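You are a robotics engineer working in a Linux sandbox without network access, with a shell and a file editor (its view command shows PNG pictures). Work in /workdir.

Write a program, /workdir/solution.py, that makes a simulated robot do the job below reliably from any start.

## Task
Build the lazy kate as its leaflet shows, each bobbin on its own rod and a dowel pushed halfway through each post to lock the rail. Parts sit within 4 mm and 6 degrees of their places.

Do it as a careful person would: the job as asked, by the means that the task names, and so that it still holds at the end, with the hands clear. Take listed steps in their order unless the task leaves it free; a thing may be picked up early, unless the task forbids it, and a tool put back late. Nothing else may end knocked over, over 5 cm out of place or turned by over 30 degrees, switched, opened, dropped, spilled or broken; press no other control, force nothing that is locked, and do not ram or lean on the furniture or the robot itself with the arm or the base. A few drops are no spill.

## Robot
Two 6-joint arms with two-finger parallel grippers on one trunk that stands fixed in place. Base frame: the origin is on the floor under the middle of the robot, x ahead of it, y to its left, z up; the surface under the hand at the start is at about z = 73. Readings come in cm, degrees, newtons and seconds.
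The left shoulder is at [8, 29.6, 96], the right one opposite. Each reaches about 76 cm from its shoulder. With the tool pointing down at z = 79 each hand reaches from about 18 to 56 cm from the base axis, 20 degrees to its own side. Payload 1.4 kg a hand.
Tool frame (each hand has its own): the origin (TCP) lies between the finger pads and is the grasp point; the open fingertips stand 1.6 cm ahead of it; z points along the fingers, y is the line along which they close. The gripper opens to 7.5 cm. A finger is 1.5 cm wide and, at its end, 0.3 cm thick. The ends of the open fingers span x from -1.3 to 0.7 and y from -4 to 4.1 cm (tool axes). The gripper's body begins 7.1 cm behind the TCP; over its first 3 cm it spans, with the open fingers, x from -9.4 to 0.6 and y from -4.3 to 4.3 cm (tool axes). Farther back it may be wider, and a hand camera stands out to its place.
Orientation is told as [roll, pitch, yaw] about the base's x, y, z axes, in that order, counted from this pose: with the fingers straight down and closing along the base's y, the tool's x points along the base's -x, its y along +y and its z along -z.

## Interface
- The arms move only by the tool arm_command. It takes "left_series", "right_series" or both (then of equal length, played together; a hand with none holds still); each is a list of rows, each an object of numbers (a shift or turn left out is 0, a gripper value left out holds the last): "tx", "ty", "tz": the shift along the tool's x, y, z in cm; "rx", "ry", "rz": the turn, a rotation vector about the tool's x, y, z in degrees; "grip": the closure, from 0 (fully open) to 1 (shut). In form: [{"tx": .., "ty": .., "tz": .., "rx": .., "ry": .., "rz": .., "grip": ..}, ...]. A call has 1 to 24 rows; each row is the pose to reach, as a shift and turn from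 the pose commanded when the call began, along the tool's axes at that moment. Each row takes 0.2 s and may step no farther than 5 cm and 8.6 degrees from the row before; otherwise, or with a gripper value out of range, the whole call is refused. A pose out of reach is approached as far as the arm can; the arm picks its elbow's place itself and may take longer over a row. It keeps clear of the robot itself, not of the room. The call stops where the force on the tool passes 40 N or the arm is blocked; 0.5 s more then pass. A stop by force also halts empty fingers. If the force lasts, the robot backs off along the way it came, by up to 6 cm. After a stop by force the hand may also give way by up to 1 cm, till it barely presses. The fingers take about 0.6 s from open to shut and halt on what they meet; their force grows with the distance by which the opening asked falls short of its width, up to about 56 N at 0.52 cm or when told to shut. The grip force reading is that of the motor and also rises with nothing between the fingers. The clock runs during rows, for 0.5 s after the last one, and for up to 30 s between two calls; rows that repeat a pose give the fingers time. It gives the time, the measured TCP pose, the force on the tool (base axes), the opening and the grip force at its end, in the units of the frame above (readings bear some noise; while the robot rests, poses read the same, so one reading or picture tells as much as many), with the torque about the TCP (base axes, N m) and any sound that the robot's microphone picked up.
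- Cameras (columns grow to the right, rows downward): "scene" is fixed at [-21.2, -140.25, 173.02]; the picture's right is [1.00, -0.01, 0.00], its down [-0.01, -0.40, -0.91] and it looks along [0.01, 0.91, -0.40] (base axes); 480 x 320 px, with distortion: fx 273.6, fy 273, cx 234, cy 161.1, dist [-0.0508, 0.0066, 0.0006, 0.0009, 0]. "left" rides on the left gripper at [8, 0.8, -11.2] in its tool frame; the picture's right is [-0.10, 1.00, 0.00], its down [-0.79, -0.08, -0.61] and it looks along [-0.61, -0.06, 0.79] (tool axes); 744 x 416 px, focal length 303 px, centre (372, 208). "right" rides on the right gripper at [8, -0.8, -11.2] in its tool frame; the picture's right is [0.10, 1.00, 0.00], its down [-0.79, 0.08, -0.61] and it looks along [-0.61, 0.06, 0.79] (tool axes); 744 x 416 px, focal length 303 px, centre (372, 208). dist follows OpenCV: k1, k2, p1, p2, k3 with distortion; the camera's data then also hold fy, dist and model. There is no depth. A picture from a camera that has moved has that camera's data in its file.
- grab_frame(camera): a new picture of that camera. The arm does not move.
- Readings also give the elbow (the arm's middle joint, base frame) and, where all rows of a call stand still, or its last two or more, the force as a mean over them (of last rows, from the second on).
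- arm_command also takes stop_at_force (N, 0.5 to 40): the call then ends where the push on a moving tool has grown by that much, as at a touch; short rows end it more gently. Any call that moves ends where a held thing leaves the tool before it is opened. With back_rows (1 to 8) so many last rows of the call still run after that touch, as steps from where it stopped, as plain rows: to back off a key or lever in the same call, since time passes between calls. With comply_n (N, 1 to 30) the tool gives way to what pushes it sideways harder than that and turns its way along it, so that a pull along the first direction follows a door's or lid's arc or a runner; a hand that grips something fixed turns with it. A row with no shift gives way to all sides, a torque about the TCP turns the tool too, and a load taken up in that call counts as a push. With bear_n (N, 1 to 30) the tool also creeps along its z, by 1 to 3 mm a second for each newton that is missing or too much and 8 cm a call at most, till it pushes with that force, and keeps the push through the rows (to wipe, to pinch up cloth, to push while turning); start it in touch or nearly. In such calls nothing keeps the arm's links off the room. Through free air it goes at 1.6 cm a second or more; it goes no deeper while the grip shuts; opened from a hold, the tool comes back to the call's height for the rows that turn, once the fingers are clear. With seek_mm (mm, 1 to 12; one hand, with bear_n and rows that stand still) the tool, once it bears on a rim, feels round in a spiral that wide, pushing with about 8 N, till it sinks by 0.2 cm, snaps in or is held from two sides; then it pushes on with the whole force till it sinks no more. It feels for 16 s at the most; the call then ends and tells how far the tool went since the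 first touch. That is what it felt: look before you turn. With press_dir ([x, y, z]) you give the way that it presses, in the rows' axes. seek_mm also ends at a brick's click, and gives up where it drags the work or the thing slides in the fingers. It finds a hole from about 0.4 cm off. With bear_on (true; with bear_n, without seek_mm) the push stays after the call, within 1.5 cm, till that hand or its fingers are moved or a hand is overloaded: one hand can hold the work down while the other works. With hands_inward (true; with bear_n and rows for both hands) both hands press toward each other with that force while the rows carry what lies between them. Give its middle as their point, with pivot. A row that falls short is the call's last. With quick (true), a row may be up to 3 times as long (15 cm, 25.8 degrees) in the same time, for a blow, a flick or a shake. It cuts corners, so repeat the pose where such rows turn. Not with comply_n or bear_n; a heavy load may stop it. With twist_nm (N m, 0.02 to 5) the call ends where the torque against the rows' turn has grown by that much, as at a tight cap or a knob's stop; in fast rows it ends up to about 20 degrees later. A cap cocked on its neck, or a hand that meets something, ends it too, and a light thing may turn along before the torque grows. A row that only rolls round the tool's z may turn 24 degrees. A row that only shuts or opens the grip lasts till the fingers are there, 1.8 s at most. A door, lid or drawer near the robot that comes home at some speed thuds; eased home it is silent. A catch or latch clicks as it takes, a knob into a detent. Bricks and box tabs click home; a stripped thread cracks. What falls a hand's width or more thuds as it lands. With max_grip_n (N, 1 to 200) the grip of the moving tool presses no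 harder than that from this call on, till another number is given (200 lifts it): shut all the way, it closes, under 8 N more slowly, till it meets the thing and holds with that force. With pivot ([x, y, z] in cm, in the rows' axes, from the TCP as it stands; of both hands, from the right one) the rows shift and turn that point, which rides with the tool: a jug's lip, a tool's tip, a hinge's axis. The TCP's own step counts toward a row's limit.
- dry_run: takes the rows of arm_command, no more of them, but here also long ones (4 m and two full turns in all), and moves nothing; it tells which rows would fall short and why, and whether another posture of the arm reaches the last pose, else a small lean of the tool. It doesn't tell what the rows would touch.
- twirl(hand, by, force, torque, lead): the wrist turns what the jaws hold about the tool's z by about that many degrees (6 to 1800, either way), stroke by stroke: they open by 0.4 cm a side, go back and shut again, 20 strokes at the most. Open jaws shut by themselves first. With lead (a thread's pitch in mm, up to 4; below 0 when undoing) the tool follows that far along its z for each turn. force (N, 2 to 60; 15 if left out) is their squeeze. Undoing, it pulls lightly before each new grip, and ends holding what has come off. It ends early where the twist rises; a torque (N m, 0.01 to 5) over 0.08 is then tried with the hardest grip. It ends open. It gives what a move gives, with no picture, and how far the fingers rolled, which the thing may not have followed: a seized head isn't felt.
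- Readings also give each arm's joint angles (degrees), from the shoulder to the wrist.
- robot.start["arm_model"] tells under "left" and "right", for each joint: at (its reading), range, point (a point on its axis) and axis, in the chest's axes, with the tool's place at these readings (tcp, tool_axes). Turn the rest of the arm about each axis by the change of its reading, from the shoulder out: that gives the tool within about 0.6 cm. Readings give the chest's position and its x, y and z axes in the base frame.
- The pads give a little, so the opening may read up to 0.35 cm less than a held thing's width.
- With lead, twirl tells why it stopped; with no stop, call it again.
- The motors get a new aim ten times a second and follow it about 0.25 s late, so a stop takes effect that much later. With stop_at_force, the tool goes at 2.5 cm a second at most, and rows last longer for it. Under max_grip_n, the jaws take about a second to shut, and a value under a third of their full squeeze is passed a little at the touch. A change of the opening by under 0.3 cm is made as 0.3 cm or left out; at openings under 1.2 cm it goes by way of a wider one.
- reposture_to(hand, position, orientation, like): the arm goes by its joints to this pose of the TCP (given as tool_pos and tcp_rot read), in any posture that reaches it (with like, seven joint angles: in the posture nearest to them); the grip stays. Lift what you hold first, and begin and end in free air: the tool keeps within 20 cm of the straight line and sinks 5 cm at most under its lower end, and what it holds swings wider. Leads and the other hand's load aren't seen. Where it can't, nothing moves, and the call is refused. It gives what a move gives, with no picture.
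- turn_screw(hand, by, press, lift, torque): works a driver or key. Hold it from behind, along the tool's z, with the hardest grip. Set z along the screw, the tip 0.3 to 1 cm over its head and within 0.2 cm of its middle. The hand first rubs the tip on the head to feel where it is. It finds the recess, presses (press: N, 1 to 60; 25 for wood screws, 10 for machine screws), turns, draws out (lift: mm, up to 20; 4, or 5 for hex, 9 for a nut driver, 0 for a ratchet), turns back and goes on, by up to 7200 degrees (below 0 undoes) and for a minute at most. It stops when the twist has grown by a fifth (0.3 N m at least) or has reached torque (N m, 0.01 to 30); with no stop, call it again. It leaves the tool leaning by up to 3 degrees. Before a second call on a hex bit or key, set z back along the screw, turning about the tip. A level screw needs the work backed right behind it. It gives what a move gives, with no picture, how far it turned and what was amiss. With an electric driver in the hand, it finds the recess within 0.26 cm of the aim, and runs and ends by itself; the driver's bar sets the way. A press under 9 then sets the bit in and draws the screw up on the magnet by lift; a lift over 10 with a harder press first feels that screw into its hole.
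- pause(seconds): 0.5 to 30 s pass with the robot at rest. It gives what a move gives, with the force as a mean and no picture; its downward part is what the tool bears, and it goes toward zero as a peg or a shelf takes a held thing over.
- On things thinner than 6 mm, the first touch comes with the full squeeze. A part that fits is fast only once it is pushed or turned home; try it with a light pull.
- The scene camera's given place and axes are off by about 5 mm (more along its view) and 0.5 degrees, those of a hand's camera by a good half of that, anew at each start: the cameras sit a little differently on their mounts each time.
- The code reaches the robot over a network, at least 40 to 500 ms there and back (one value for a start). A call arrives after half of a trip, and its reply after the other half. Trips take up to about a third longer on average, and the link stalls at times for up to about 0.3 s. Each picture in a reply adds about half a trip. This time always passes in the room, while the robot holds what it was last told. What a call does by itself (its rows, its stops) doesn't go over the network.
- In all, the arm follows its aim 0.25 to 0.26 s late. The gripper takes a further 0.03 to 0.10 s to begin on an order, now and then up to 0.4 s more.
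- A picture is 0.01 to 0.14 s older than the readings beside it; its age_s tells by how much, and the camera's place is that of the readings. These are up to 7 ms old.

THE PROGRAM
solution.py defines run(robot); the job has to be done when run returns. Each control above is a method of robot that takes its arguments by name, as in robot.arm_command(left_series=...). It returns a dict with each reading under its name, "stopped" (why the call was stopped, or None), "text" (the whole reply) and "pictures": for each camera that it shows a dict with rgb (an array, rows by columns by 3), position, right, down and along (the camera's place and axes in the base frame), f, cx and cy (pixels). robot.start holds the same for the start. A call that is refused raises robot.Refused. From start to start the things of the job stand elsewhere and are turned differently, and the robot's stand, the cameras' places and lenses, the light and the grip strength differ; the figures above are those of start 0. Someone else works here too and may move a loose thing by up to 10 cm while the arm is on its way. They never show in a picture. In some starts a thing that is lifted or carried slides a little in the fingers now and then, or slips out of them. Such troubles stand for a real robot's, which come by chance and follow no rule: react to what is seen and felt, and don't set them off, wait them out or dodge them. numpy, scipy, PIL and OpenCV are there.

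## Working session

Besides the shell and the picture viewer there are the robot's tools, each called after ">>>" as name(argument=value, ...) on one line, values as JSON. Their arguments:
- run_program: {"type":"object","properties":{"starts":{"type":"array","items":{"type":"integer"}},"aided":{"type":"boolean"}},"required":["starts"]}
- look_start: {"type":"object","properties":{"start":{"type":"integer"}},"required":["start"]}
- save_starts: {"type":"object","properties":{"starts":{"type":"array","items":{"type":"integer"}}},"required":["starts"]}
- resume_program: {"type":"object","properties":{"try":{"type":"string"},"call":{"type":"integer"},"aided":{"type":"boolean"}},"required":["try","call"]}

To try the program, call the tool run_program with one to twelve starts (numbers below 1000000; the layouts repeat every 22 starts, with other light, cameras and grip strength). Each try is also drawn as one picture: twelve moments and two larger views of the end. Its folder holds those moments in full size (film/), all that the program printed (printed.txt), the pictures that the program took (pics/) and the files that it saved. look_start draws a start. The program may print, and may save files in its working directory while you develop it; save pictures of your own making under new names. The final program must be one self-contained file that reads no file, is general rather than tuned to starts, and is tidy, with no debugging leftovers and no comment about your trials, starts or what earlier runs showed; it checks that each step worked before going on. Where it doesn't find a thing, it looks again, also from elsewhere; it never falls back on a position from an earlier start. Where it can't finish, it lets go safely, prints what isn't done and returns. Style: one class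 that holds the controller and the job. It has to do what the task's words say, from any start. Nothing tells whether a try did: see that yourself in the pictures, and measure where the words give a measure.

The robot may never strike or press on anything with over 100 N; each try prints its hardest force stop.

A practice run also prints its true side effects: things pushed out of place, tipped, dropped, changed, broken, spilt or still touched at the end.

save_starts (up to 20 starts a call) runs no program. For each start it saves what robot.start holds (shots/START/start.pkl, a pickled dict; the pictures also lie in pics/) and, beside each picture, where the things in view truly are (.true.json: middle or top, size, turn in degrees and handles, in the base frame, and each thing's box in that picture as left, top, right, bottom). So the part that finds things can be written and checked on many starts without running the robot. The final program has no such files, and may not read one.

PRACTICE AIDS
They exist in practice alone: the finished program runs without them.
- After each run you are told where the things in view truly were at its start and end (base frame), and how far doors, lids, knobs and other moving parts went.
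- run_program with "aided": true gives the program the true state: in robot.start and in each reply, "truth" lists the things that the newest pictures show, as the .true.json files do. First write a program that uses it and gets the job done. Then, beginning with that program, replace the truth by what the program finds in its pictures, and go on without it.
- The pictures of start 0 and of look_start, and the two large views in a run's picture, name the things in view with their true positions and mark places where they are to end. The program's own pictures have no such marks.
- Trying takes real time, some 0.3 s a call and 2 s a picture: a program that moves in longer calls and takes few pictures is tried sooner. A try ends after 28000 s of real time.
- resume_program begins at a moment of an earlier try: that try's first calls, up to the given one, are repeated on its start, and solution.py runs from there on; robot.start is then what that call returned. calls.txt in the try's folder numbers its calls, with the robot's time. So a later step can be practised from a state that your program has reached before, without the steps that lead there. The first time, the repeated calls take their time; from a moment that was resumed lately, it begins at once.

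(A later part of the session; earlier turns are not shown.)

```bash
cd /workdir; for n in 151 152 153 154 155 156 157 158 159 160; do echo "== $n"; grep -E "DROP|NUDGE|TROUBLE|GIVE|Traceback|Error" runs/041_start$n/notes.txt | cut -c1-130 | grep -vE "dowel does not sit right" | awk '/DROP/{d=1;print;next} /slipped/&&d{d=0;next} {d=0;print}'; done
```

```text
== 151
[41] DROP 0 post [  1.19 -12.69  15.24] height=6.45 aside=0.12 angle=1.01 rise=0.00
[62] TROUBLE the post was lost from sight in the left hand
[230] DROP 4 rod [ 1.22  7.15 11.54] height=3.54 aside=0.18 angle=0.70 rise=0.00
[305] TROUBLE the rod does not go in
[502] DROP 7 washer [ 1.43  6.97 16.8 ] height=14.15 aside=0.24 angle=0.52 rise=0.00
[513] TROUBLE the left arm did not arrive: None
[514] TROUBLE the left arm did not arrive: None
[523] TROUBLE the left arm did not arrive: None
[524] TROUBLE the left arm did not arrive: None
[574] TROUBLE the washer was not found
[574] GIVE UP 7 washer 
[674] TROUBLE the red bobbin does not sit right
[691] TROUBLE the red bobbin does not sit right
[707] TROUBLE the red bobbin does not sit right
[722] TROUBLE the red bobbin does not sit right
[737] TROUBLE the red bobbin does not sit right
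[754] TROUBLE the red bobbin does not sit right
[754] GIVE UP 10 red bobbin 
[774] DROP 11 rail [ 1.26  0.27 19.24] height=5.04 aside=0.31 angle=0.64 rise=0.01
[944] DROP 14 peg [-3.71 10.06  7.34] height=4.19 aside=0.21 angle=0.74 rise=0.00
[969] DROP 15 guide [-3.46 -3.31  8.82] height=3.70 aside=0.31 angle=1.08 rise=0.00
== 152
[277] DROP 7 washer [ 1.49  6.95 16.63] height=13.98 aside=0.24 angle=0.60 rise=0.00
[378] DROP 10 red bobbin [ 1.39  6.79 22.86] height=14.97 aside=0.29 angle=0.24 rise=0.00
[409] DROP 11 rail [ 1.19 -0.05 18.33] height=4.14 aside=0.04 angle=0.27 rise=0.04
[518] DROP 13 dowel [-6.18 12.44 15.38] height=7.40 aside=0.35 angle=1.50 rise=0.00
[685] DROP 14 peg [-3.71 10.3   7.15] height=4.00 aside=0.41 angle=0.32 rise=0.00
[710] NUDGE peg right 8.4 from [-2.81  7.21  3.25] by [-0.51  5.58  0.  ] toolz [ 0.61  0.61 -0.5 ]
[819] DROP 15 guide [-3.75 -3.3   8.47] height=3.34 aside=0.23 angle=1.85 rise=0.00
== 153
[138] DROP 3 rod [ 1.57 -0.2  11.04] height=3.04 aside=0.36 angle=0.60 rise=0.00
[438] DROP 11 rail [ 1.27 -0.06 18.26] height=4.07 aside=0.09 angle=0.28 rise=0.04
[537] DROP 13 dowel [-4.88 12.53 14.77] height=6.06 aside=0.64 angle=0.91 rise=0.00
[666] DROP 15 guide [-3.68 -3.38 11.26] height=6.14 aside=0.17 angle=0.25 rise=0.00
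== 154
[43] DROP 0 post [  1.32 -12.94  11.76] height=2.96 aside=0.17 angle=0.07 rise=0.00
[95] TROUBLE the post does not go in
[172] DROP 2 rod [ 1.24 -7.08 10.79] height=2.79 aside=0.03 angle=0.42 rise=0.00
[464] DROP 10 red bobbin [ 1.7   6.92 26.5 ] height=18.59 aside=0.27 angle=0.23 rise=0.00
[497] DROP 11 rail [ 1.45 -0.18 19.51] height=5.33 aside=0.20 angle=0.52 rise=0.06
[570] DROP 12 dowel [ -5.51 -13.2   15.8 ] height=6.78 aside=0.79 angle=0.95 rise=0.00
== 155
[162] DROP 4 rod [ 1.25  6.85 11.88] height=3.88 aside=0.10 angle=0.45 rise=0.00
[341] DROP 8 yellow bobbin [ 1.14 -0.38 22.01] height=14.09 aside=0.31 angle=0.48 rise=0.00
[570] DROP 13 dowel [-3.76 12.63 14.79] height=5.03 aside=0.53 angle=0.76 rise=0.00
[659] DROP 14 peg [-3.48  9.81  5.29] height=2.12 aside=0.04 angle=0.53 rise=0.00
== 156
[114] DROP 2 rod [ 1.58 -7.02 11.04] height=3.04 aside=0.35 angle=0.37 rise=0.00
[127] TROUBLE the rod was lost from sight in the left hand
[270] DROP 5 washer [ 1.8  -7.58 16.63] height=13.99 aside=0.77 angle=1.17 rise=0.00
[338] TROUBLE the washer has come out again
[402] TROUBLE the washer has come out again
[437] TROUBLE the yellow bobbin slipped in the right hand
[482] TROUBLE the yellow bobbin was not found
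[524] TROUBLE the yellow bobbin was not found
[566] TROUBLE the yellow bobbin was not found
[610] TROUBLE the yellow bobbin was not found
[659] TROUBLE the yellow bobbin was not found
[659] GIVE UP 8 yellow bobbin 
[694] TROUBLE the blue bobbin does not sit right
[732] DROP 10 red bobbin [ 1.96  7.24 25.02] height=17.12 aside=0.27 angle=0.48 rise=0.00
[761] DROP 11 rail [ 1.04 -0.19 19.47] height=5.28 aside=0.23 angle=0.43 rise=0.09
[975] DROP 14 peg [-3.33 10.21  8.37] height=5.22 aside=0.28 angle=0.27 rise=0.00
== 157
[236] TROUBLE the washer does not go in
[380] DROP 10 red bobbin [ 1.79  6.71 25.36] height=17.48 aside=0.56 angle=0.75 rise=0.00
[729] DROP 14 peg [-3.19  9.84  8.49] height=5.34 aside=0.33 angle=0.43 rise=0.00
== 158
[37] DROP 0 post [  1.26 -12.78  15.88] height=7.08 aside=0.07 angle=0.69 rise=0.00
[106] TROUBLE the post does not go in
[167] TROUBLE the post does not go in
[231] TROUBLE the post does not go in
[292] TROUBLE the post does not go in
[516] DROP 4 rod [ 1.15  6.88 10.72] height=2.73 aside=0.11 angle=0.68 rise=0.00
[543] TROUBLE the rod does not sit right
[647] DROP 7 washer [ 1.1   6.63 18.06] height=15.41 aside=0.32 angle=0.29 rise=0.00
[768] TROUBLE the rail slipped in the left hand
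[794] DROP 11 rail [ 1.33 -0.03 20.35] height=6.16 aside=0.12 angle=0.51 rise=0.02
[924] DROP 13 dowel [-3.52 12.69 15.16] height=4.75 aside=0.13 angle=0.43 rise=0.00
[958] TROUBLE the right arm did not arrive: None
[1028] DROP 14 peg [-3.38 10.32  7.18] height=4.04 aside=0.33 angle=2.72 rise=0.00
== 159
[47] DROP 0 post [  1.3  -12.79  15.15] height=6.37 aside=0.10 angle=0.98 rise=0.00
[196] DROP 3 rod [ 0.76  0.03 15.73] height=7.73 aside=0.43 angle=0.13 rise=0.00
[336] DROP 6 washer [ 0.85 -0.32 17.  ] height=14.35 aside=0.12 angle=0.20 rise=0.00
[391] TROUBLE the washer was not found
[456] TROUBLE the washer has come out again
[529] TROUBLE no hand can get at the washer
[574] DROP 8 yellow bobbin [ 0.73 -0.08 23.46] height=15.57 aside=0.12 angle=0.32 rise=0.00
[676] DROP 11 rail [ 1.57  0.28 19.  ] height=4.80 aside=0.40 angle=1.06 rise=0.18
[894] DROP 14 peg [-3.63  9.84  5.1 ] height=1.96 aside=0.26 angle=0.32 rise=0.00
[923] DROP 15 guide [-3.61 -3.68  7.23] height=2.11 aside=0.24 angle=0.45 rise=0.00
== 160
[34] DROP 0 post [  1.48 -12.94  15.29] height=6.50 aside=0.32 angle=1.42 rise=0.00
[49] TROUBLE the post was lost from sight in the left hand
[160] DROP 3 rod [ 1.32  0.03 16.47] height=8.48 aside=0.11 angle=0.61 rise=0.00
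```

```bash
cd /workdir; awk -F'[][]' '$2>=268 && $2<=437' runs/041_start156/notes.txt | grep -vE "anchor|route| t=|steady|held|ERR" | grep -vE "detect washer.* -[0-9.]+ (True|False)" | cut -c1-190 | head -90
```

```text
[269] OFF height=13.60 aside=0.07 angle=0.33 rise=0.00  | host  doubt [0.01 0.02 0.  ]
[270] DROP 5 washer [ 1.8  -7.58 16.63] height=13.99 aside=0.77 angle=1.17 rise=0.00
[274] TROUBLE the washer slipped in the left hand
[274] AGAIN washer 
[276] seated washer [(0.12, 64, 13.82), (0.0, 0, -4.31), (0.23, 86, 12.39)]
[279] seated washer [(0.05, 80, 16.22), (0.1, 49, -0.1), (0.1, 49, -0.04)]
[281] seated washer [(0.09, 78, 16.79), (0.0, 0, -2.56), (0.0, 10, -0.0)]
[283] seated washer [(0.29, 65, 14.96), (0.0, 0, -0.01), (0.3, 33, 9.67)]
[283] sight rod True 0.96 25 [-0.08  0.11  0.   -0.75 -0.98  0.01]
[283] CONFIRM washer False height=13.94 aside=1.11 angle=0.94 rise=0.00  axial 0.47
[285] seated washer [(0.0, 15, 13.94), (0.0, 13, 0.0), (0.4, 15, 6.39)]
[288] seated washer [(0.0, 0, 13.94), (0.32, 28, -0.41), (0.31, 29, -0.4)]
[290] seated washer [(0.0, 0, 13.94), (0.35, 26, 0.39), (0.4, 25, 0.46)]
[292] seated washer [(0.0, 0, 13.94), (0.65, 17, -0.5), (0.65, 17, -0.49)]
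[294] sight rod True 0.59 66 [ 0.1  -0.01  0.   -0.05  0.4   0.  ]
[294] SURVEY 2 [0.17 0.53 0.  ] 
[297] sight rod True 0.53 146 [ 0.06 -0.08 -0.    0.09  0.19  0.  ]
[297] SURVEY 3 [-0.04  0.    0.  ] 
[300] sight rod True 0.55 230 [ 0.09 -0.08 -0.03  0.11  0.35  0.01]
[300] SURVEY 4 [-0.01  0.01  0.  ] 
[300] PLAN washer left 6.6 grip [-0.21  0.37  1.16] toolz [ 0.21 -0.37 -0.91] drop 5 stop None
[303] sight washer True 1.0 77 [-0.01 -0.03 -0.05  0.98  0.15  0.01]
[303] sight rail True 0.95 58 [-0.01 -0.02  0.06  1.1  -3.27 -0.05]
[305] sight washer True 0.96 76 [-0.   -0.07 -0.07  0.81  0.07  0.01]
[305] sight rail True 0.88 40 [-0.08 -0.11 -0.03  1.25 -3.   -0.24]
[306] miss [-0.03 -0.11 -0.02]
[309] PLAN washer left 2.5 grip [-0.23  0.46  1.01] toolz [ 0.21 -0.35 -0.91] drop 5 stop None
[313] OFF height=16.04 aside=0.16 angle=0.12 rise=0.00  | host  doubt [-0.01  0.01  0.  ]
[316] OFF height=14.66 aside=0.25 angle=0.49 rise=0.00  | host  doubt [-0.01  0.01  0.  ]
[319] OFF height=13.81 aside=0.12 angle=0.25 rise=0.00  | host  doubt [-0.01  0.01  0.  ]
[322] sight rod True 0.63 168 [ 0.06 -0.11  0.    0.32 -0.32 -0.01]
[322] OFF height=12.23 aside=0.08 angle=0.11 rise=0.00  | host  doubt [-0.03  0.02  0.  ]
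[325] sight rod True 0.6 106 [ 0.12 -0.1  -0.    0.66  0.89  0.  ]
[325] OFF height=5.06 aside=0.08 angle=0.29 rise=0.00  | host  doubt [-0.15  0.05  0.  ]
[329] seated washer [(1.0, 68, -0.07), (1.0, 68, -0.07), (1.0, 67, -0.08)]
[329] sight rod True 0.64 173 [-0.01  0.13  0.   -1.15 -0.21  0.  ]
[329] CONFIRM washer True height=-0.08 aside=0.17 angle=1.73 rise=0.00  axial 0.07
[329] AUDIT washer
[331] seated washer [(0.0, 61, 0.03), (0.02, 62, -0.19), (0.21, 33, 12.06)]
[333] seated washer [(0.0, 58, 0.01), (0.0, 58, -0.05), (0.33, 51, 12.77)]
[336] seated washer [(0.0, 0, -1.87), (0.0, 0, -1.75), (0.13, 76, 12.5)]
[338] seated washer [(0.21, 48, -0.38), (0.22, 45, -0.39), (0.21, 48, -0.32)]
[338] sight rod True 0.48 84 [-0.1   0.11  0.   -1.09 -1.01  0.  ]
[338] CONFIRM washer False height=-0.00 aside=0.04 angle=0.18 rise=0.00  axial 0.22
[338] TROUBLE the washer has come out again
[338] AGAIN washer 
[340] seated washer [(0.28, 67, -0.46), (0.27, 67, -0.45), (0.29, 66, -0.47)]
[343] seated washer [(0.0, 0, -1.35), (0.0, 0, -1.87), (0.1, 60, 5.89)]
[345] seated washer [(0.11, 55, -0.36), (0.0, 59, -0.11), (0.16, 62, 2.08)]
[347] seated washer [(0.18, 57, -0.28), (0.18, 57, -0.25), (0.37, 63, 5.06)]
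[347] sight rod False 0.34 105 [-0.06  0.11  0.   -0.31 -1.54  0.03]
[347] CONFIRM washer False height=-0.00 aside=0.04 angle=0.18 rise=0.00  axial 0.11
[350] seated washer [(0.0, 14, 0.11), (0.0, 14, 0.02), (0.58, 12, 2.05)]
[352] seated washer [(0.37, 27, -0.41), (0.37, 27, -0.42), (0.39, 33, 7.52)]
[354] seated washer [(0.0, 0, 0.0), (0.0, 0, 0.0), (0.44, 9, 7.86)]
[354] detect washer  1.0 7 2.7 True True [ 1.23 -7.34  2.57] [ 0.04  0.04 -0.  ]
[356] seated washer [(0.17, 24, 0.03), (0.17, 24, -0.18), (0.56, 16, -0.49)]
[358] sight rod None 0.79 14 [ 0.01 -0.    0.    0.01  0.07  0.  ]
[358] SURVEY 2 [-0.46 -0.19  0.  ] 
[360] sight rod True 0.88 66 [ 0.06  0.03  0.   -0.01  0.51 -0.  ]
[360] SURVEY 3 [-0.01  0.06  0.  ] 
[362] sight rod True 0.72 162 [ 0.08 -0.07 -0.01  0.14  0.66  0.01]
[362] SURVEY 4 [-0.01 -0.01  0.  ] 
[362] PLAN washer left 6.6 grip [-0.25 -0.07  1.22] toolz [ 0.25  0.07 -0.97] drop 6 stop None
[365] sight washer True 0.96 79 [ 0.07  0.02 -0.08  0.24  0.87 -0.02]
[367] sight washer True 1.0 80 [ 0.07  0.03 -0.09  0.33  0.69  0.01]
[368] miss [0.01 0.08 0.06]
[371] PLAN washer left 2.4 grip [-0.16 -0.04  1.3 ] toolz [ 0.24  0.07 -0.97] drop 5 stop None
[375] OFF height=16.01 aside=0.23 angle=1.02 rise=0.00  | host  doubt [-0.01 -0.01  0.  ]
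[378] OFF height=14.66 aside=0.12 angle=0.69 rise=0.00  | host  doubt [-0.01 -0.01  0.  ]
[381] OFF height=13.64 aside=0.04 angle=0.49 rise=0.00  | host  doubt [-0.01 -0.01  0.  ]
[384] sight rod True 0.8 109 [ 0.07 -0.01  0.    0.04  0.56  0.  ]
[384] OFF height=12.27 aside=0.15 angle=0.72 rise=0.00  | host  doubt [-0.01  0.04  0.  ]
[387] sight rod True 0.81 73 [ 0.07 -0.03 -0.    0.35  0.09 -0.  ]
[387] OFF height=5.15 aside=0.08 angle=2.09 rise=0.00  | host  doubt [-0.09  0.51  0.  ]
[391] seated washer [(1.0, 25, -0.07), (1.0, 24, -0.06), (0.9, 31, 0.34)]
[394] seated washer [(1.0, 83, -0.07), (1.0, 82, -0.08), (1.0, 82, -0.07)]
[394] sight rod True 0.71 229 [ 0.29  0.04 -0.02 -0.68  2.49  0.02]
[394] CONFIRM washer True height=-0.07 aside=0.06 angle=2.11 rise=0.00  axial 0.02
[394] AUDIT washer
[396] seated washer [(0.15, 55, 1.61), (0.16, 57, 1.65), (0.24, 33, -0.5)]
[398] seated washer [(0.21, 48, -0.36), (0.21, 48, -0.36), (0.21, 48, -0.3)]
[400] seated washer [(0.0, 0, -1.03), (0.0, 0, -1.07), (0.08, 52, 1.12)]
[402] seated washer [(0.0, 60, 0.05), (0.0, 58, 0.03), (0.38, 40, 12.82)]
[402] sight rod True 0.43 115 [ 0.3   0.18  0.01 -1.51  2.29  0.01]
[402] CONFIRM washer False height=-0.01 aside=0.07 angle=0.21 rise=0.00  axial 0.06
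[402] TROUBLE the washer has come out again
[402] AGAIN washer 
[404] seated washer [(0.05, 118, 1.37), (0.09, 115, -0.18), (0.25, 71, -0.45)]
[406] seated washer [(0.16, 37, -0.4), (0.0, 59, 0.05), (0.19, 62, 12.59)]
```

```bash
cd /workdir; grep -n "BARS" -A3 src/c_vision.py | head -20; python ov.py 041_start156 275 276 279 281 290 292
```

```text
12:PLAIN_BARS = SimpleNamespace(even=0.5, there=0.52, found=0.6, clear=0.7)
13:BARS = {'steel': SimpleNamespace(even=0.2, there=0.35, found=0.3, clear=0.45),
14-        'silver': SimpleNamespace(even=0.3, there=0.42, found=0.55, clear=0.62)}
15-
16-
--
310:    bars = BARS.get(as_seen(thing.solids[0], frame, Z).colour, PLAIN_BARS)
311-    result = SimpleNamespace(share=0.0, count=0, spread=spread, frame=frame, bars=bars)
312-    for width in (7, 4.5, 3, 2, 2):
313-        sightings = [(view, outline(view, [moved], scene, 3.0)) for view in views]
```

View /workdir/v/m.png

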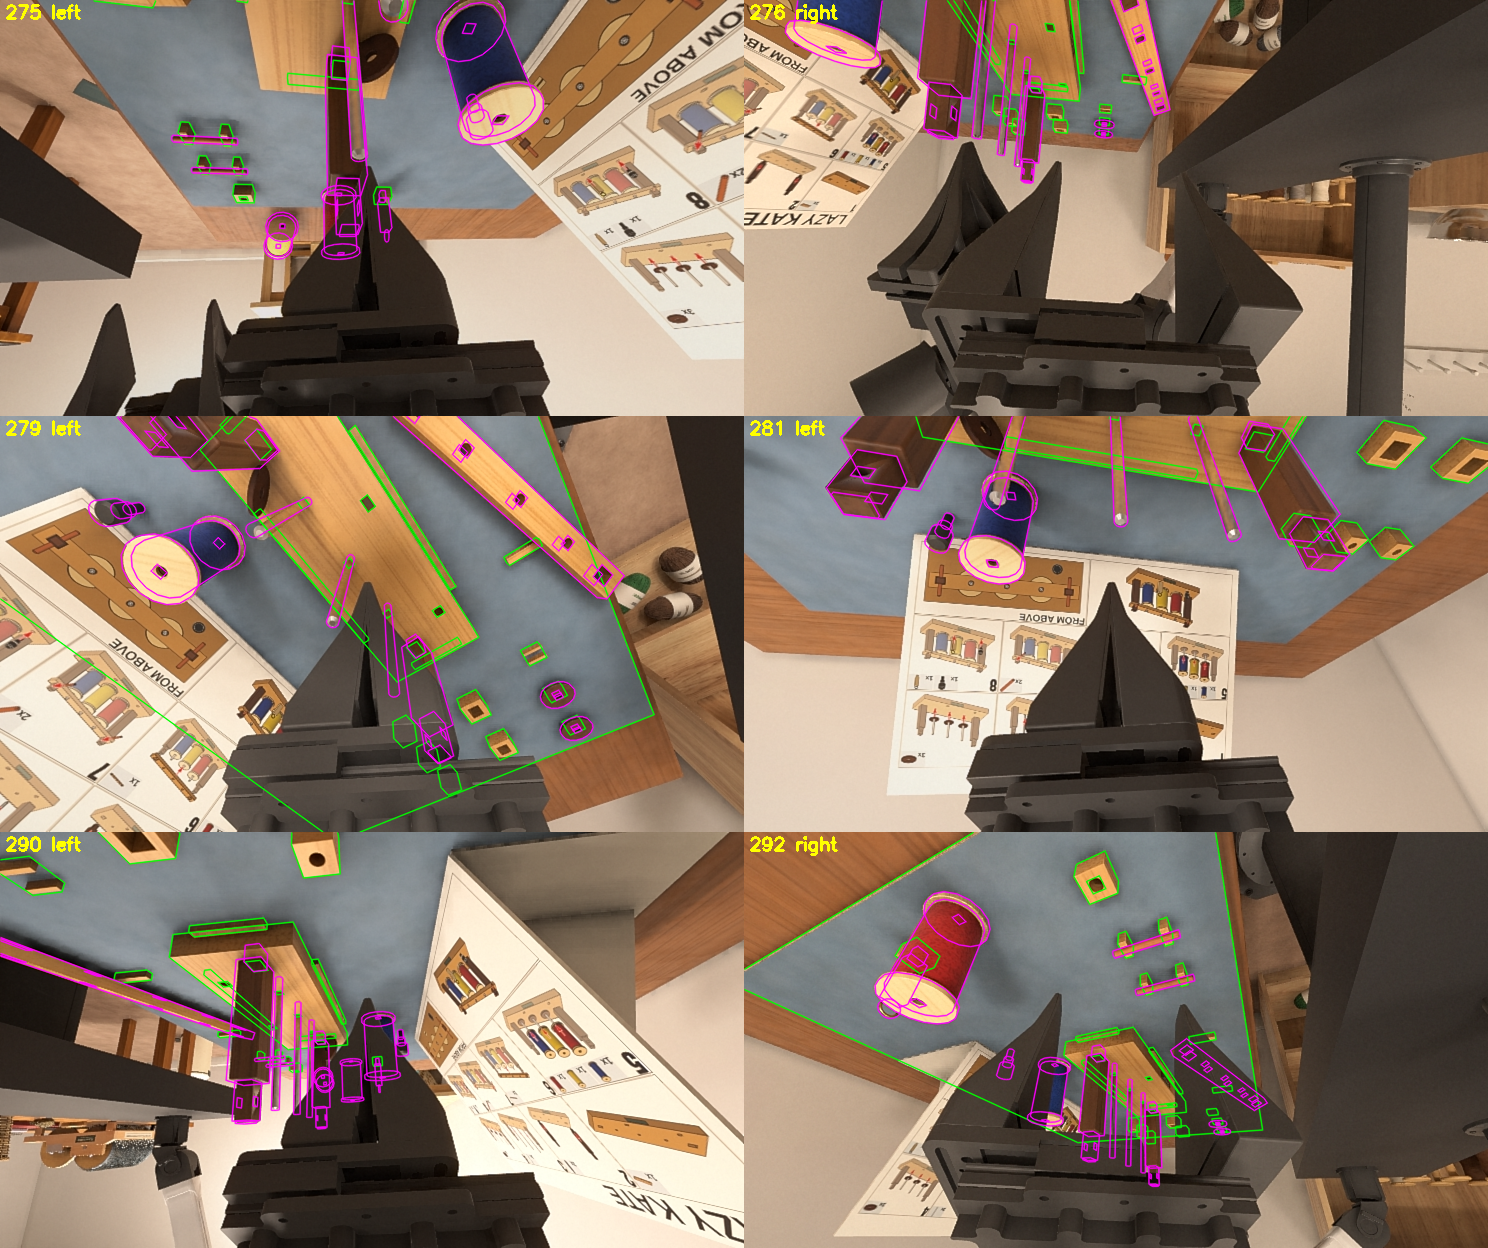

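```bash
cd /workdir; for r in 151:502:575 159:336:530; do IFS=: read n a b <<<$r; echo == $n; awk -F'[][]' -v a=$a -v b=$b '$2>=a && $2<=b' runs/041_start$n/notes.txt | grep -E "CONFIRM|TROUBLE|pin |PLAN|detect washer|STEP|NUDGE" | grep -vE "detect washer.* -[0-9.]+ (True|False)" | cut -c1-170 | head -40; done;  awk -F'[][]' '$2>=511 && $2<=515' runs/041_start151/notes.txt | grep -E " t=|route" | cut -c1-300; python ov.py 041_start151 507 508 510 512
```

```text
== 151
[506] TROUBLE the washer slipped in the left hand
[511] PLAN washer left 0.7 grip [-0.21 -0.09  1.08] toolz [ 0.28 -0.04 -0.96] drop 5 stop None
[513] TROUBLE the left arm did not arrive: None
[514] TROUBLE the left arm did not arrive: None
[521] PLAN washer left 0.4 grip [-0.21 -0.09  1.08] toolz [ 0.28 -0.05 -0.96] drop 6 stop None
[523] TROUBLE the left arm did not arrive: None
[524] TROUBLE the left arm did not arrive: None
[540] detect washer tilted 1.0 14 1.6 True True [1.87 0.04 2.28] [ 1.14  2.97 -0.02]
[558] detect washer  1.0 4 1.6 True True [15.2   1.38  0.25] [ 0.   -0.   -0.01]
[570] detect washer  1.0 2 0.6 True True [ -4.69 -13.82   0.27] [-0.1   0.11 -0.01]
[574] TROUBLE the washer was not found
[574] STEP yellow bobbin ck_574.pkl t=1123.6 cpu=151
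== 159
[340] TROUBLE the washer slipped in the left hand
[347] CONFIRM washer False height=14.30 aside=0.28 angle=0.26 rise=0.00  axial 0.47
[355] detect washer  1.0 2 0.7 True False [-0.47 -0.5   2.44] [ 0.01  0.07 -0.32]
[357] detect washer  1.0 6 2.2 True True [-1.51  3.13  2.64] [-0.16  0.02  0.02]
[357] detect washer  1.0 6 2.2 True True [-1.51  3.13  2.64] [-0.16  0.02  0.02]
[363] detect washer  0.65 26 0.3 False True [-0.12  1.21 16.58] [0.11 0.71 0.03]
[391] TROUBLE the washer was not found
[400] CONFIRM washer False height=14.30 aside=0.28 angle=0.26 rise=0.00  axial 0.47
[406] detect washer  0.75 4 0.4 True False [2.88 0.21 2.44] [-0.   -0.1   0.07]
[408] STEP washer ck_408.pkl t=704.9 cpu=122
[412] PLAN washer left 5.8 grip [-0.41 -0.11  1.16] toolz [ 0.41  0.11 -0.91] drop 7 stop None
[421] PLAN washer left 1.3 grip [-0.34 -0.09  1.12] toolz [ 0.4   0.11 -0.91] drop 8.5 stop None
[447] CONFIRM washer True height=-0.05 aside=0.05 angle=1.03 rise=0.00  axial 0.02
[456] CONFIRM washer False height=-0.00 aside=0.10 angle=0.03 rise=0.00  axial 0.04
[456] TROUBLE the washer has come out again
[465] CONFIRM washer False height=-0.00 aside=0.01 angle=0.03 rise=0.00  axial 0.11
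[471] detect washer  1.0 6 2.2 True True [ 1.14 -0.25  2.45] [ 0.14  0.01 -0.  ]
[479] detect washer  1.0 5 1.8 True False [ 2.89 -0.27  2.7 ] [ 0.07  0.12 -0.12]
[507] PLAN washer right 7.6 grip [-0.37 -0.21  1.16] toolz [ 0.37  0.21 -0.91] drop 6 stop None
[519] CONFIRM washer False height=12.97 aside=0.47 angle=0.17 rise=0.00  axial 0.33
[521] detect washer  0.8 10 1.3 True True [-12.52 -34.61   1.98] [ 0.36  0.31 -0.  ]
[521] detect washer  1.0 3 1.2 True True [-15.86 -30.31   0.25] [-0.01  0.01 -0.  ]
[523] detect washer  0.67 3 0.1 True False [-14.43   9.73   0.25] [ 0.    0.05 -0.  ]
[525] detect washer  1.0 6 2.3 True True [0.27 2.51 2.65] [ 0.   -0.04 -0.  ]
[527] detect washer  1.0 4 1.6 True True [6.4  9.8  2.65] [-0.  0.  0.]
[529] PLAN washer
[529] TROUBLE no hand can get at the washer
[511] route right 0 0.0 2
[512] t=983.6 right n=17  tool=[-19.01 -31.74  28.4 ] F=[1.9, -0.4, 1.1] gap=4.82 
[512] route left 0 0.0 2
[513] t=987.4 left n=15  tool=[ 0.34  9.71 21.04] F=[-6.7, 6.2, 22.0] gap=0.41 
[513] route left 0 0.0 2
[514] t=990.8 left n=13  tool=[-18.76  33.57  23.04] F=[0.4, 0.9, 0.5] gap=0.4 
[514] route left 0 0.0 2
[515] t=992.9 left n=6  tool=[-19.01  36.39  28.55] F=[-0.8, 0.4, -1.9] gap=0.4 Traceback (most recent call last):
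  File "/workdir/ov.py", line 5, in <module>
    n=int(spec.split(':')[0]); v,s=get_view(S,P,n); set_state(k,s); im=cv2.imread(v.file); sc=1; x0=y0=0
                                   ~~~~~~~~^^^^^^^
  File "<string>", line 33, in get_view
StopIteration
```

View /workdir/v/m.png

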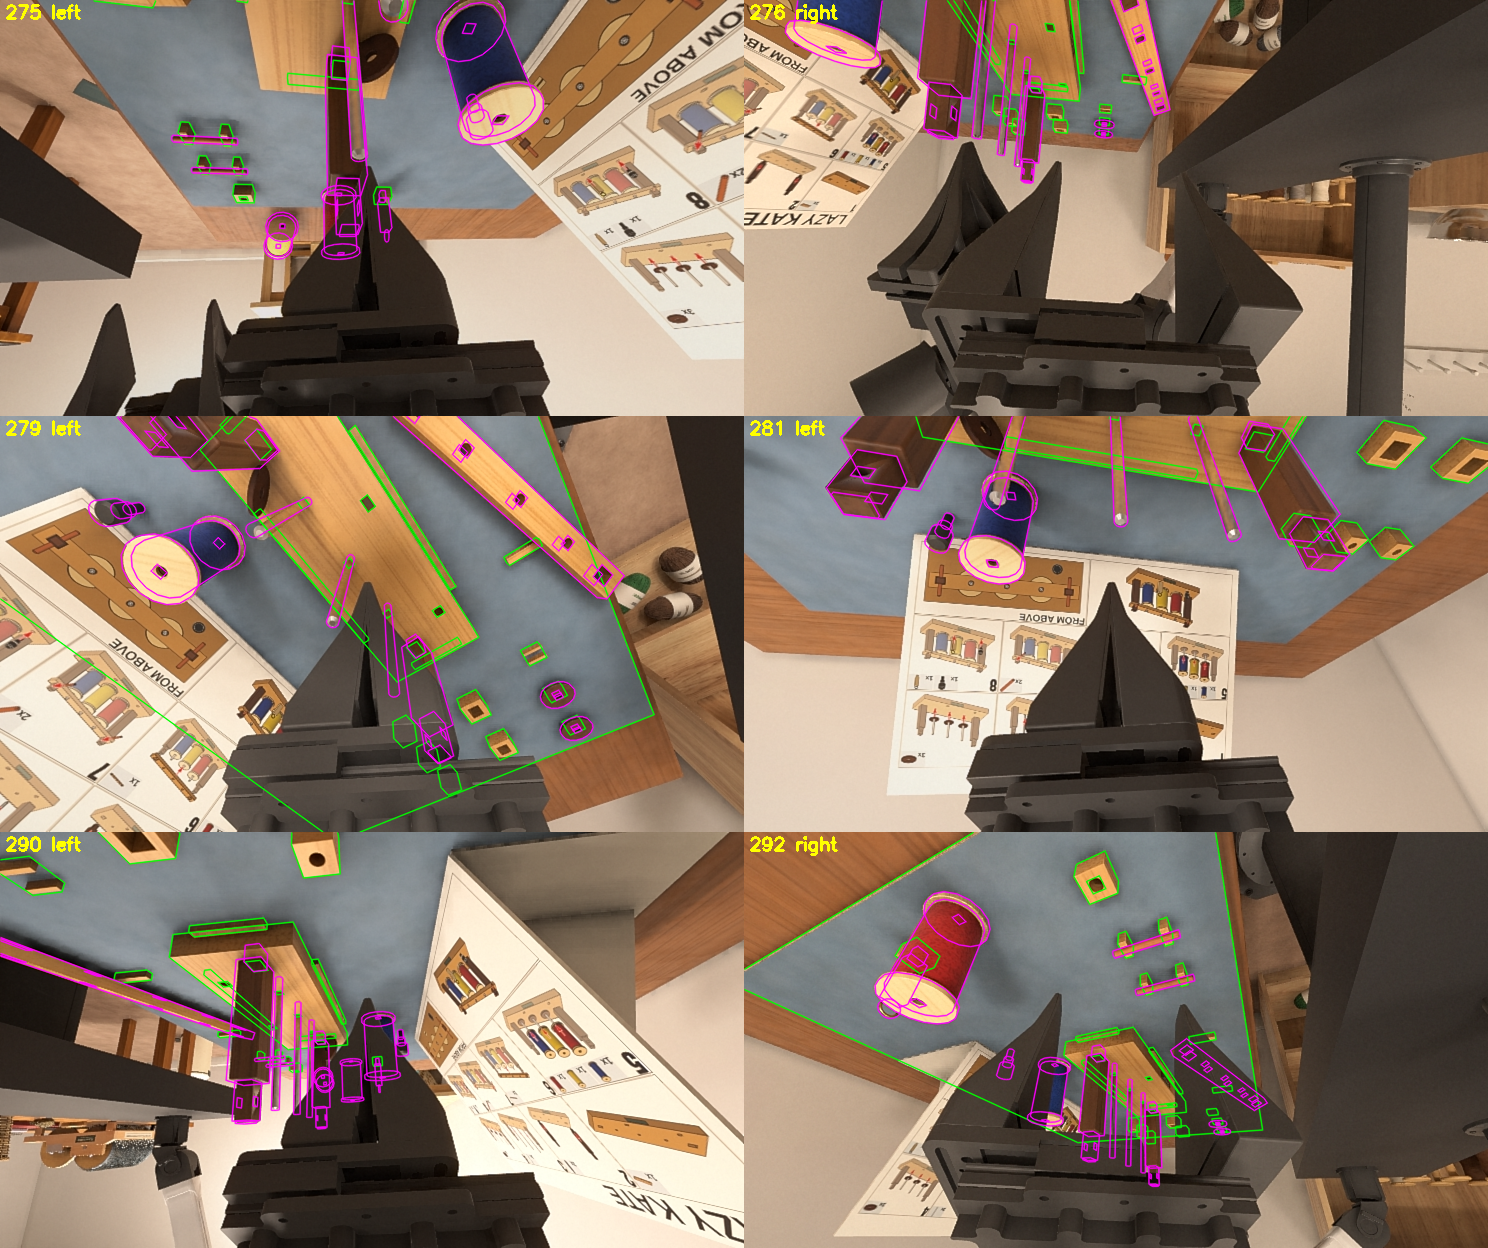

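```bash
cd /workdir; awk -F'[][]' '$2>=502 && $2<=528' runs/041_start151/notes.txt | grep -vE "route|detect" | cut -c1-200; grep -E "anchor" runs/041_start159/notes.txt | awk -F'[][]' '$2>=340 && $2<=372' | cut -c1-30 | tr '\n' ' '
```

```text
[502] t=963.5 left n=2  tool=[ 1.33  7.18 17.62] F=[-0.9, 0.0, -1.8] gap=3.98 
[502] DROP 7 washer [ 1.43  6.97 16.8 ] height=14.15 aside=0.24 angle=0.52 rise=0.00
[503] t=964.5 left n=1 {'max_grip_n': 200} tool=[ 1.38  7.16 17.8 ] F=[-0.6, -0.3, -0.3] gap=4.77 
[505] t=967.1 left n=1 {'max_grip_n': 200} tool=[ 1.42  7.14 17.82] F=[0.5, 0.0, -0.2] gap=0.4 
[506] TROUBLE the washer slipped in the left hand
[506] AGAIN washer 
[507] t=973.6 left n=17  tool=[-18.79  36.61  28.8 ] F=[2.1, 0.5, 0.5] gap=0.4 
[508] anchor left 0.8 274 [-0.06  0.    0.1  -0.01  0.11 -0.  ]
[509] anchor right 0.98 89 [ 0.   -0.05 -0.06  0.05  0.    0.01]
[509] sight rod True 0.64 120 [-0.28 -0.26  0.    1.91 -1.88  0.01]
[509] SURVEY 2 [-0.01  0.04  0.  ] 
[510] t=978.5 right n=13  tool=[-2.69  6.88 18.19] F=[-3.4, -4.0, -2.1] gap=4.82 
[511] anchor right 0.99 206 [-0.11 -0.02  0.1   0.02  0.07  0.17]
[511] sight rod True 0.62 234 [-0.27 -0.29 -0.    2.31 -1.57  0.02]
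[511] SURVEY 3 [-0.03  0.01  0.  ] 
[511] PLAN washer left 0.7 grip [-0.21 -0.09  1.08] toolz [ 0.28 -0.04 -0.96] drop 5 stop None
[512] t=983.6 right n=17  tool=[-19.01 -31.74  28.4 ] F=[1.9, -0.4, 1.1] gap=4.82 
[513] t=987.4 left n=15  tool=[ 0.34  9.71 21.04] F=[-6.7, 6.2, 22.0] gap=0.41 
[513] TROUBLE the left arm did not arrive: None
[513] AGAIN washer 
[514] t=990.8 left n=13  tool=[-18.76  33.57  23.04] F=[0.4, 0.9, 0.5] gap=0.4 
[514] TROUBLE the left arm did not arrive: None
[514] AGAIN washer 
[515] t=992.9 left n=6  tool=[-19.01  36.39  28.55] F=[-0.8, 0.4, -1.9] gap=0.4 
[516] anchor left 0.81 279 [-0.09  0.03  0.07 -0.02  0.09  0.22]
[517] anchor right 0.85 325 [-0.04  0.03 -0.13 -0.01 -0.02 -0.08]
[517] sight rod True 0.59 101 [-0.28 -0.25 -0.    1.93 -2.04  0.  ]
[517] SURVEY 2 [-0.02  0.04  0.  ] 
[518] t=998.0 right n=16  tool=[-3.23  6.37 18.12] F=[-3.4, -4.0, -0.5] gap=4.82 
[519] anchor right 1.0 212 [-0.06 -0.03  0.07  0.03  0.02  0.11]
[519] sight rod True 0.57 214 [-0.28 -0.29 -0.01  2.14 -1.91  0.  ]
[519] SURVEY 3 [-0.04  0.    0.  ] 
[520] t=1003.1 right n=17  tool=[ 0.26  2.95 18.  ] F=[-3.7, -1.9, -1.1] gap=4.82 
[521] anchor right 0.98 195 [-0.04  0.    0.01  0.07 -0.03  0.1 ]
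[521] sight rod True 0.62 327 [-0.3  -0.29 -0.01  2.12 -2.17 -0.01]
[521] SURVEY 4 [-0.01  0.02  0.  ] 
[521] PLAN washer left 0.4 grip [-0.21 -0.09  1.08] toolz [ 0.28 -0.05 -0.96] drop 6 stop None
[522] t=1008.0 right n=16  tool=[-18.73 -31.92  28.13] F=[-2.0, 1.6, -1.7] gap=4.82 
[523] t=1012.2 left n=17  tool=[ 0.53  9.34 20.76] F=[-6.9, 7.3, 24.1] gap=0.41 
[523] TROUBLE the left arm did not arrive: None
[523] AGAIN washer 
[524] t=1016.0 left n=15  tool=[-18.59  34.54  24.19] F=[2.3, -0.4, 0.5] gap=0.4 
[524] TROUBLE the left arm did not arrive: None
[524] AGAIN washer 
[525] t=1020.3 left n=15  tool=[15.39 29.81  4.69] F=[-7.6, 0.9, 5.4] gap=0.4 
[526] anchor left 0.97 192 [ 0.04  0.06  0.14  0.02 -0.08  0.09]
[526] held own washer False 0.02 43 [-0.03  0.   -0.05  0.01  0.09  0.  ]
[527] t=1022.6 left n=14 {'stop_at_force': 8} tool=[15.45 29.92  4.89] F=[5.4, 0.3, 2.7] gap=0.4 STOP stopped in row 3 (left hand): the force on the tool changed by as much as was asked; the commanded
[528] t=1024.2 left n=1 {'max_grip_n': 200} tool=[15.45 29.92  4.88] F=[-0.8, -0.7, 0.0] gap=1.21 
[341] anchor left 0.97 150 [-0 [342] anchor right 0.96 115 [- [344] anchor left 0.95 152 [ 0 [346] anchor left 0.91 131 [-0 [347] anchor left 0.91 131 [-0 [349] anchor left 0.98 352 [-0 [351] anchor right 0.96 197 [  [353] anchor left 0.99 208 [-0 [355] anchor right 0.94 185 [- [357] anchor left 0.97 118 [ 0 [359] anchor left 0.84 216 [ 0 [361] anchor right 0.91 131 [  [363] anchor left 0.93 217 [ 0 [365] anchor right 0.98 271 [  [367] anchor right 0.97 160 [- [369] anchor left 0.95 258 [ 0 [371] anchor right 0.87 188 [- 
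```

```bash
cd /workdir; python ov.py 041_start159 341 342 344 349 357 363; awk -F'[][]' '$2>=495 && $2<=560' runs/041_start159/notes.txt | grep -E "CONFIRM|TROUBLE|pin |PLAN|STEP|NUDGE|seated|sight washer|GRIP" | cut -c1-170
```

```text
[495] seated washer [(0.0, 0, 0.0), (0.0, 0, 0.0), (0.0, 0, 0.0)]
[497] seated washer [(0.0, 0, 3.86), (0.0, 0, 3.86), (0.0, 0, 3.6)]
[499] seated washer [(0.13, 23, -0.1), (0.09, 23, -0.1), (0.62, 24, 12.97)]
[507] PLAN washer right 7.6 grip [-0.37 -0.21  1.16] toolz [ 0.37  0.21 -0.91] drop 6 stop None
[510] sight washer False 0.25 76 [ 0.14 -0.21  0.12 -0.7  -0.29  0.01]
[512] seated washer [(0.27, 100, 13.03), (0.0, 0, -4.05), (0.36, 53, -0.39)]
[514] seated washer [(0.21, 76, 12.6), (0.0, 0, -4.3), (0.0, 19, 0.0)]
[516] seated washer [(0.23, 71, 12.1), (0.0, 0, 0.0), (0.0, 0, 0.0)]
[519] seated washer [(0.21, 78, 12.98), (0.16, 51, -0.16), (0.21, 73, 12.0)]
[519] CONFIRM washer False height=12.97 aside=0.47 angle=0.17 rise=0.00  axial 0.33
[521] seated washer [(0.37, 51, 12.64), (0.38, 26, -0.43), (0.47, 45, 12.3)]
[523] seated washer [(0.15, 26, 12.99), (0.06, 33, 0.12), (0.35, 26, 4.94)]
[525] seated washer [(0.0, 0, 12.97), (0.0, 0, -3.65), (0.0, 0, 9.6)]
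[527] seated washer [(0.0, 0, 12.97), (0.0, 0, 2.4), (0.0, 0, 3.0)]
[529] seated washer [(0.26, 23, 13.3), (0.1, 31, -0.02), (0.53, 19, -0.43)]
[529] PLAN washer
[529] TROUBLE no hand can get at the washer
[531] seated washer [(0.4, 25, -0.43), (0.3, 30, -0.43), (0.4, 25, -0.42)]
[534] seated washer [(0.24, 37, -0.48), (0.25, 36, -0.37), (0.32, 62, 11.29)]
[537] seated washer [(0.12, 57, -0.41), (0.0, 0, -1.27), (0.25, 81, 12.49)]
[539] seated washer [(0.0, 0, -1.16), (0.21, 47, -0.36), (0.24, 51, 10.73)]
[539] CONFIRM washer False height=-0.43 aside=0.08 angle=1.21 rise=0.00  axial 0.47
[541] seated washer [(0.38, 26, -0.47), (0.36, 28, -0.39), (0.43, 46, 12.28)]
[543] seated washer [(0.03, 32, 0.06), (0.03, 32, -0.02), (0.42, 19, -0.49)]
[545] seated washer [(0.0, 0, -3.97), (0.0, 0, -3.65), (0.0, 0, 9.0)]
[547] seated washer [(0.0, 5, -0.43), (0.0, 0, 2.16), (0.0, 0, 1.8)]
[549] seated washer [(0.53, 19, -0.43), (0.16, 31, -0.01), (0.47, 19, -0.42)]
[549] STEP yellow bobbin ck_549.pkl t=973.8 cpu=172
[555] PLAN yellow bobbin right 9.8 grip [0.   0.   7.75] toolz [ 0.69 -0.16 -0.71] drop 0.1 stop None
```

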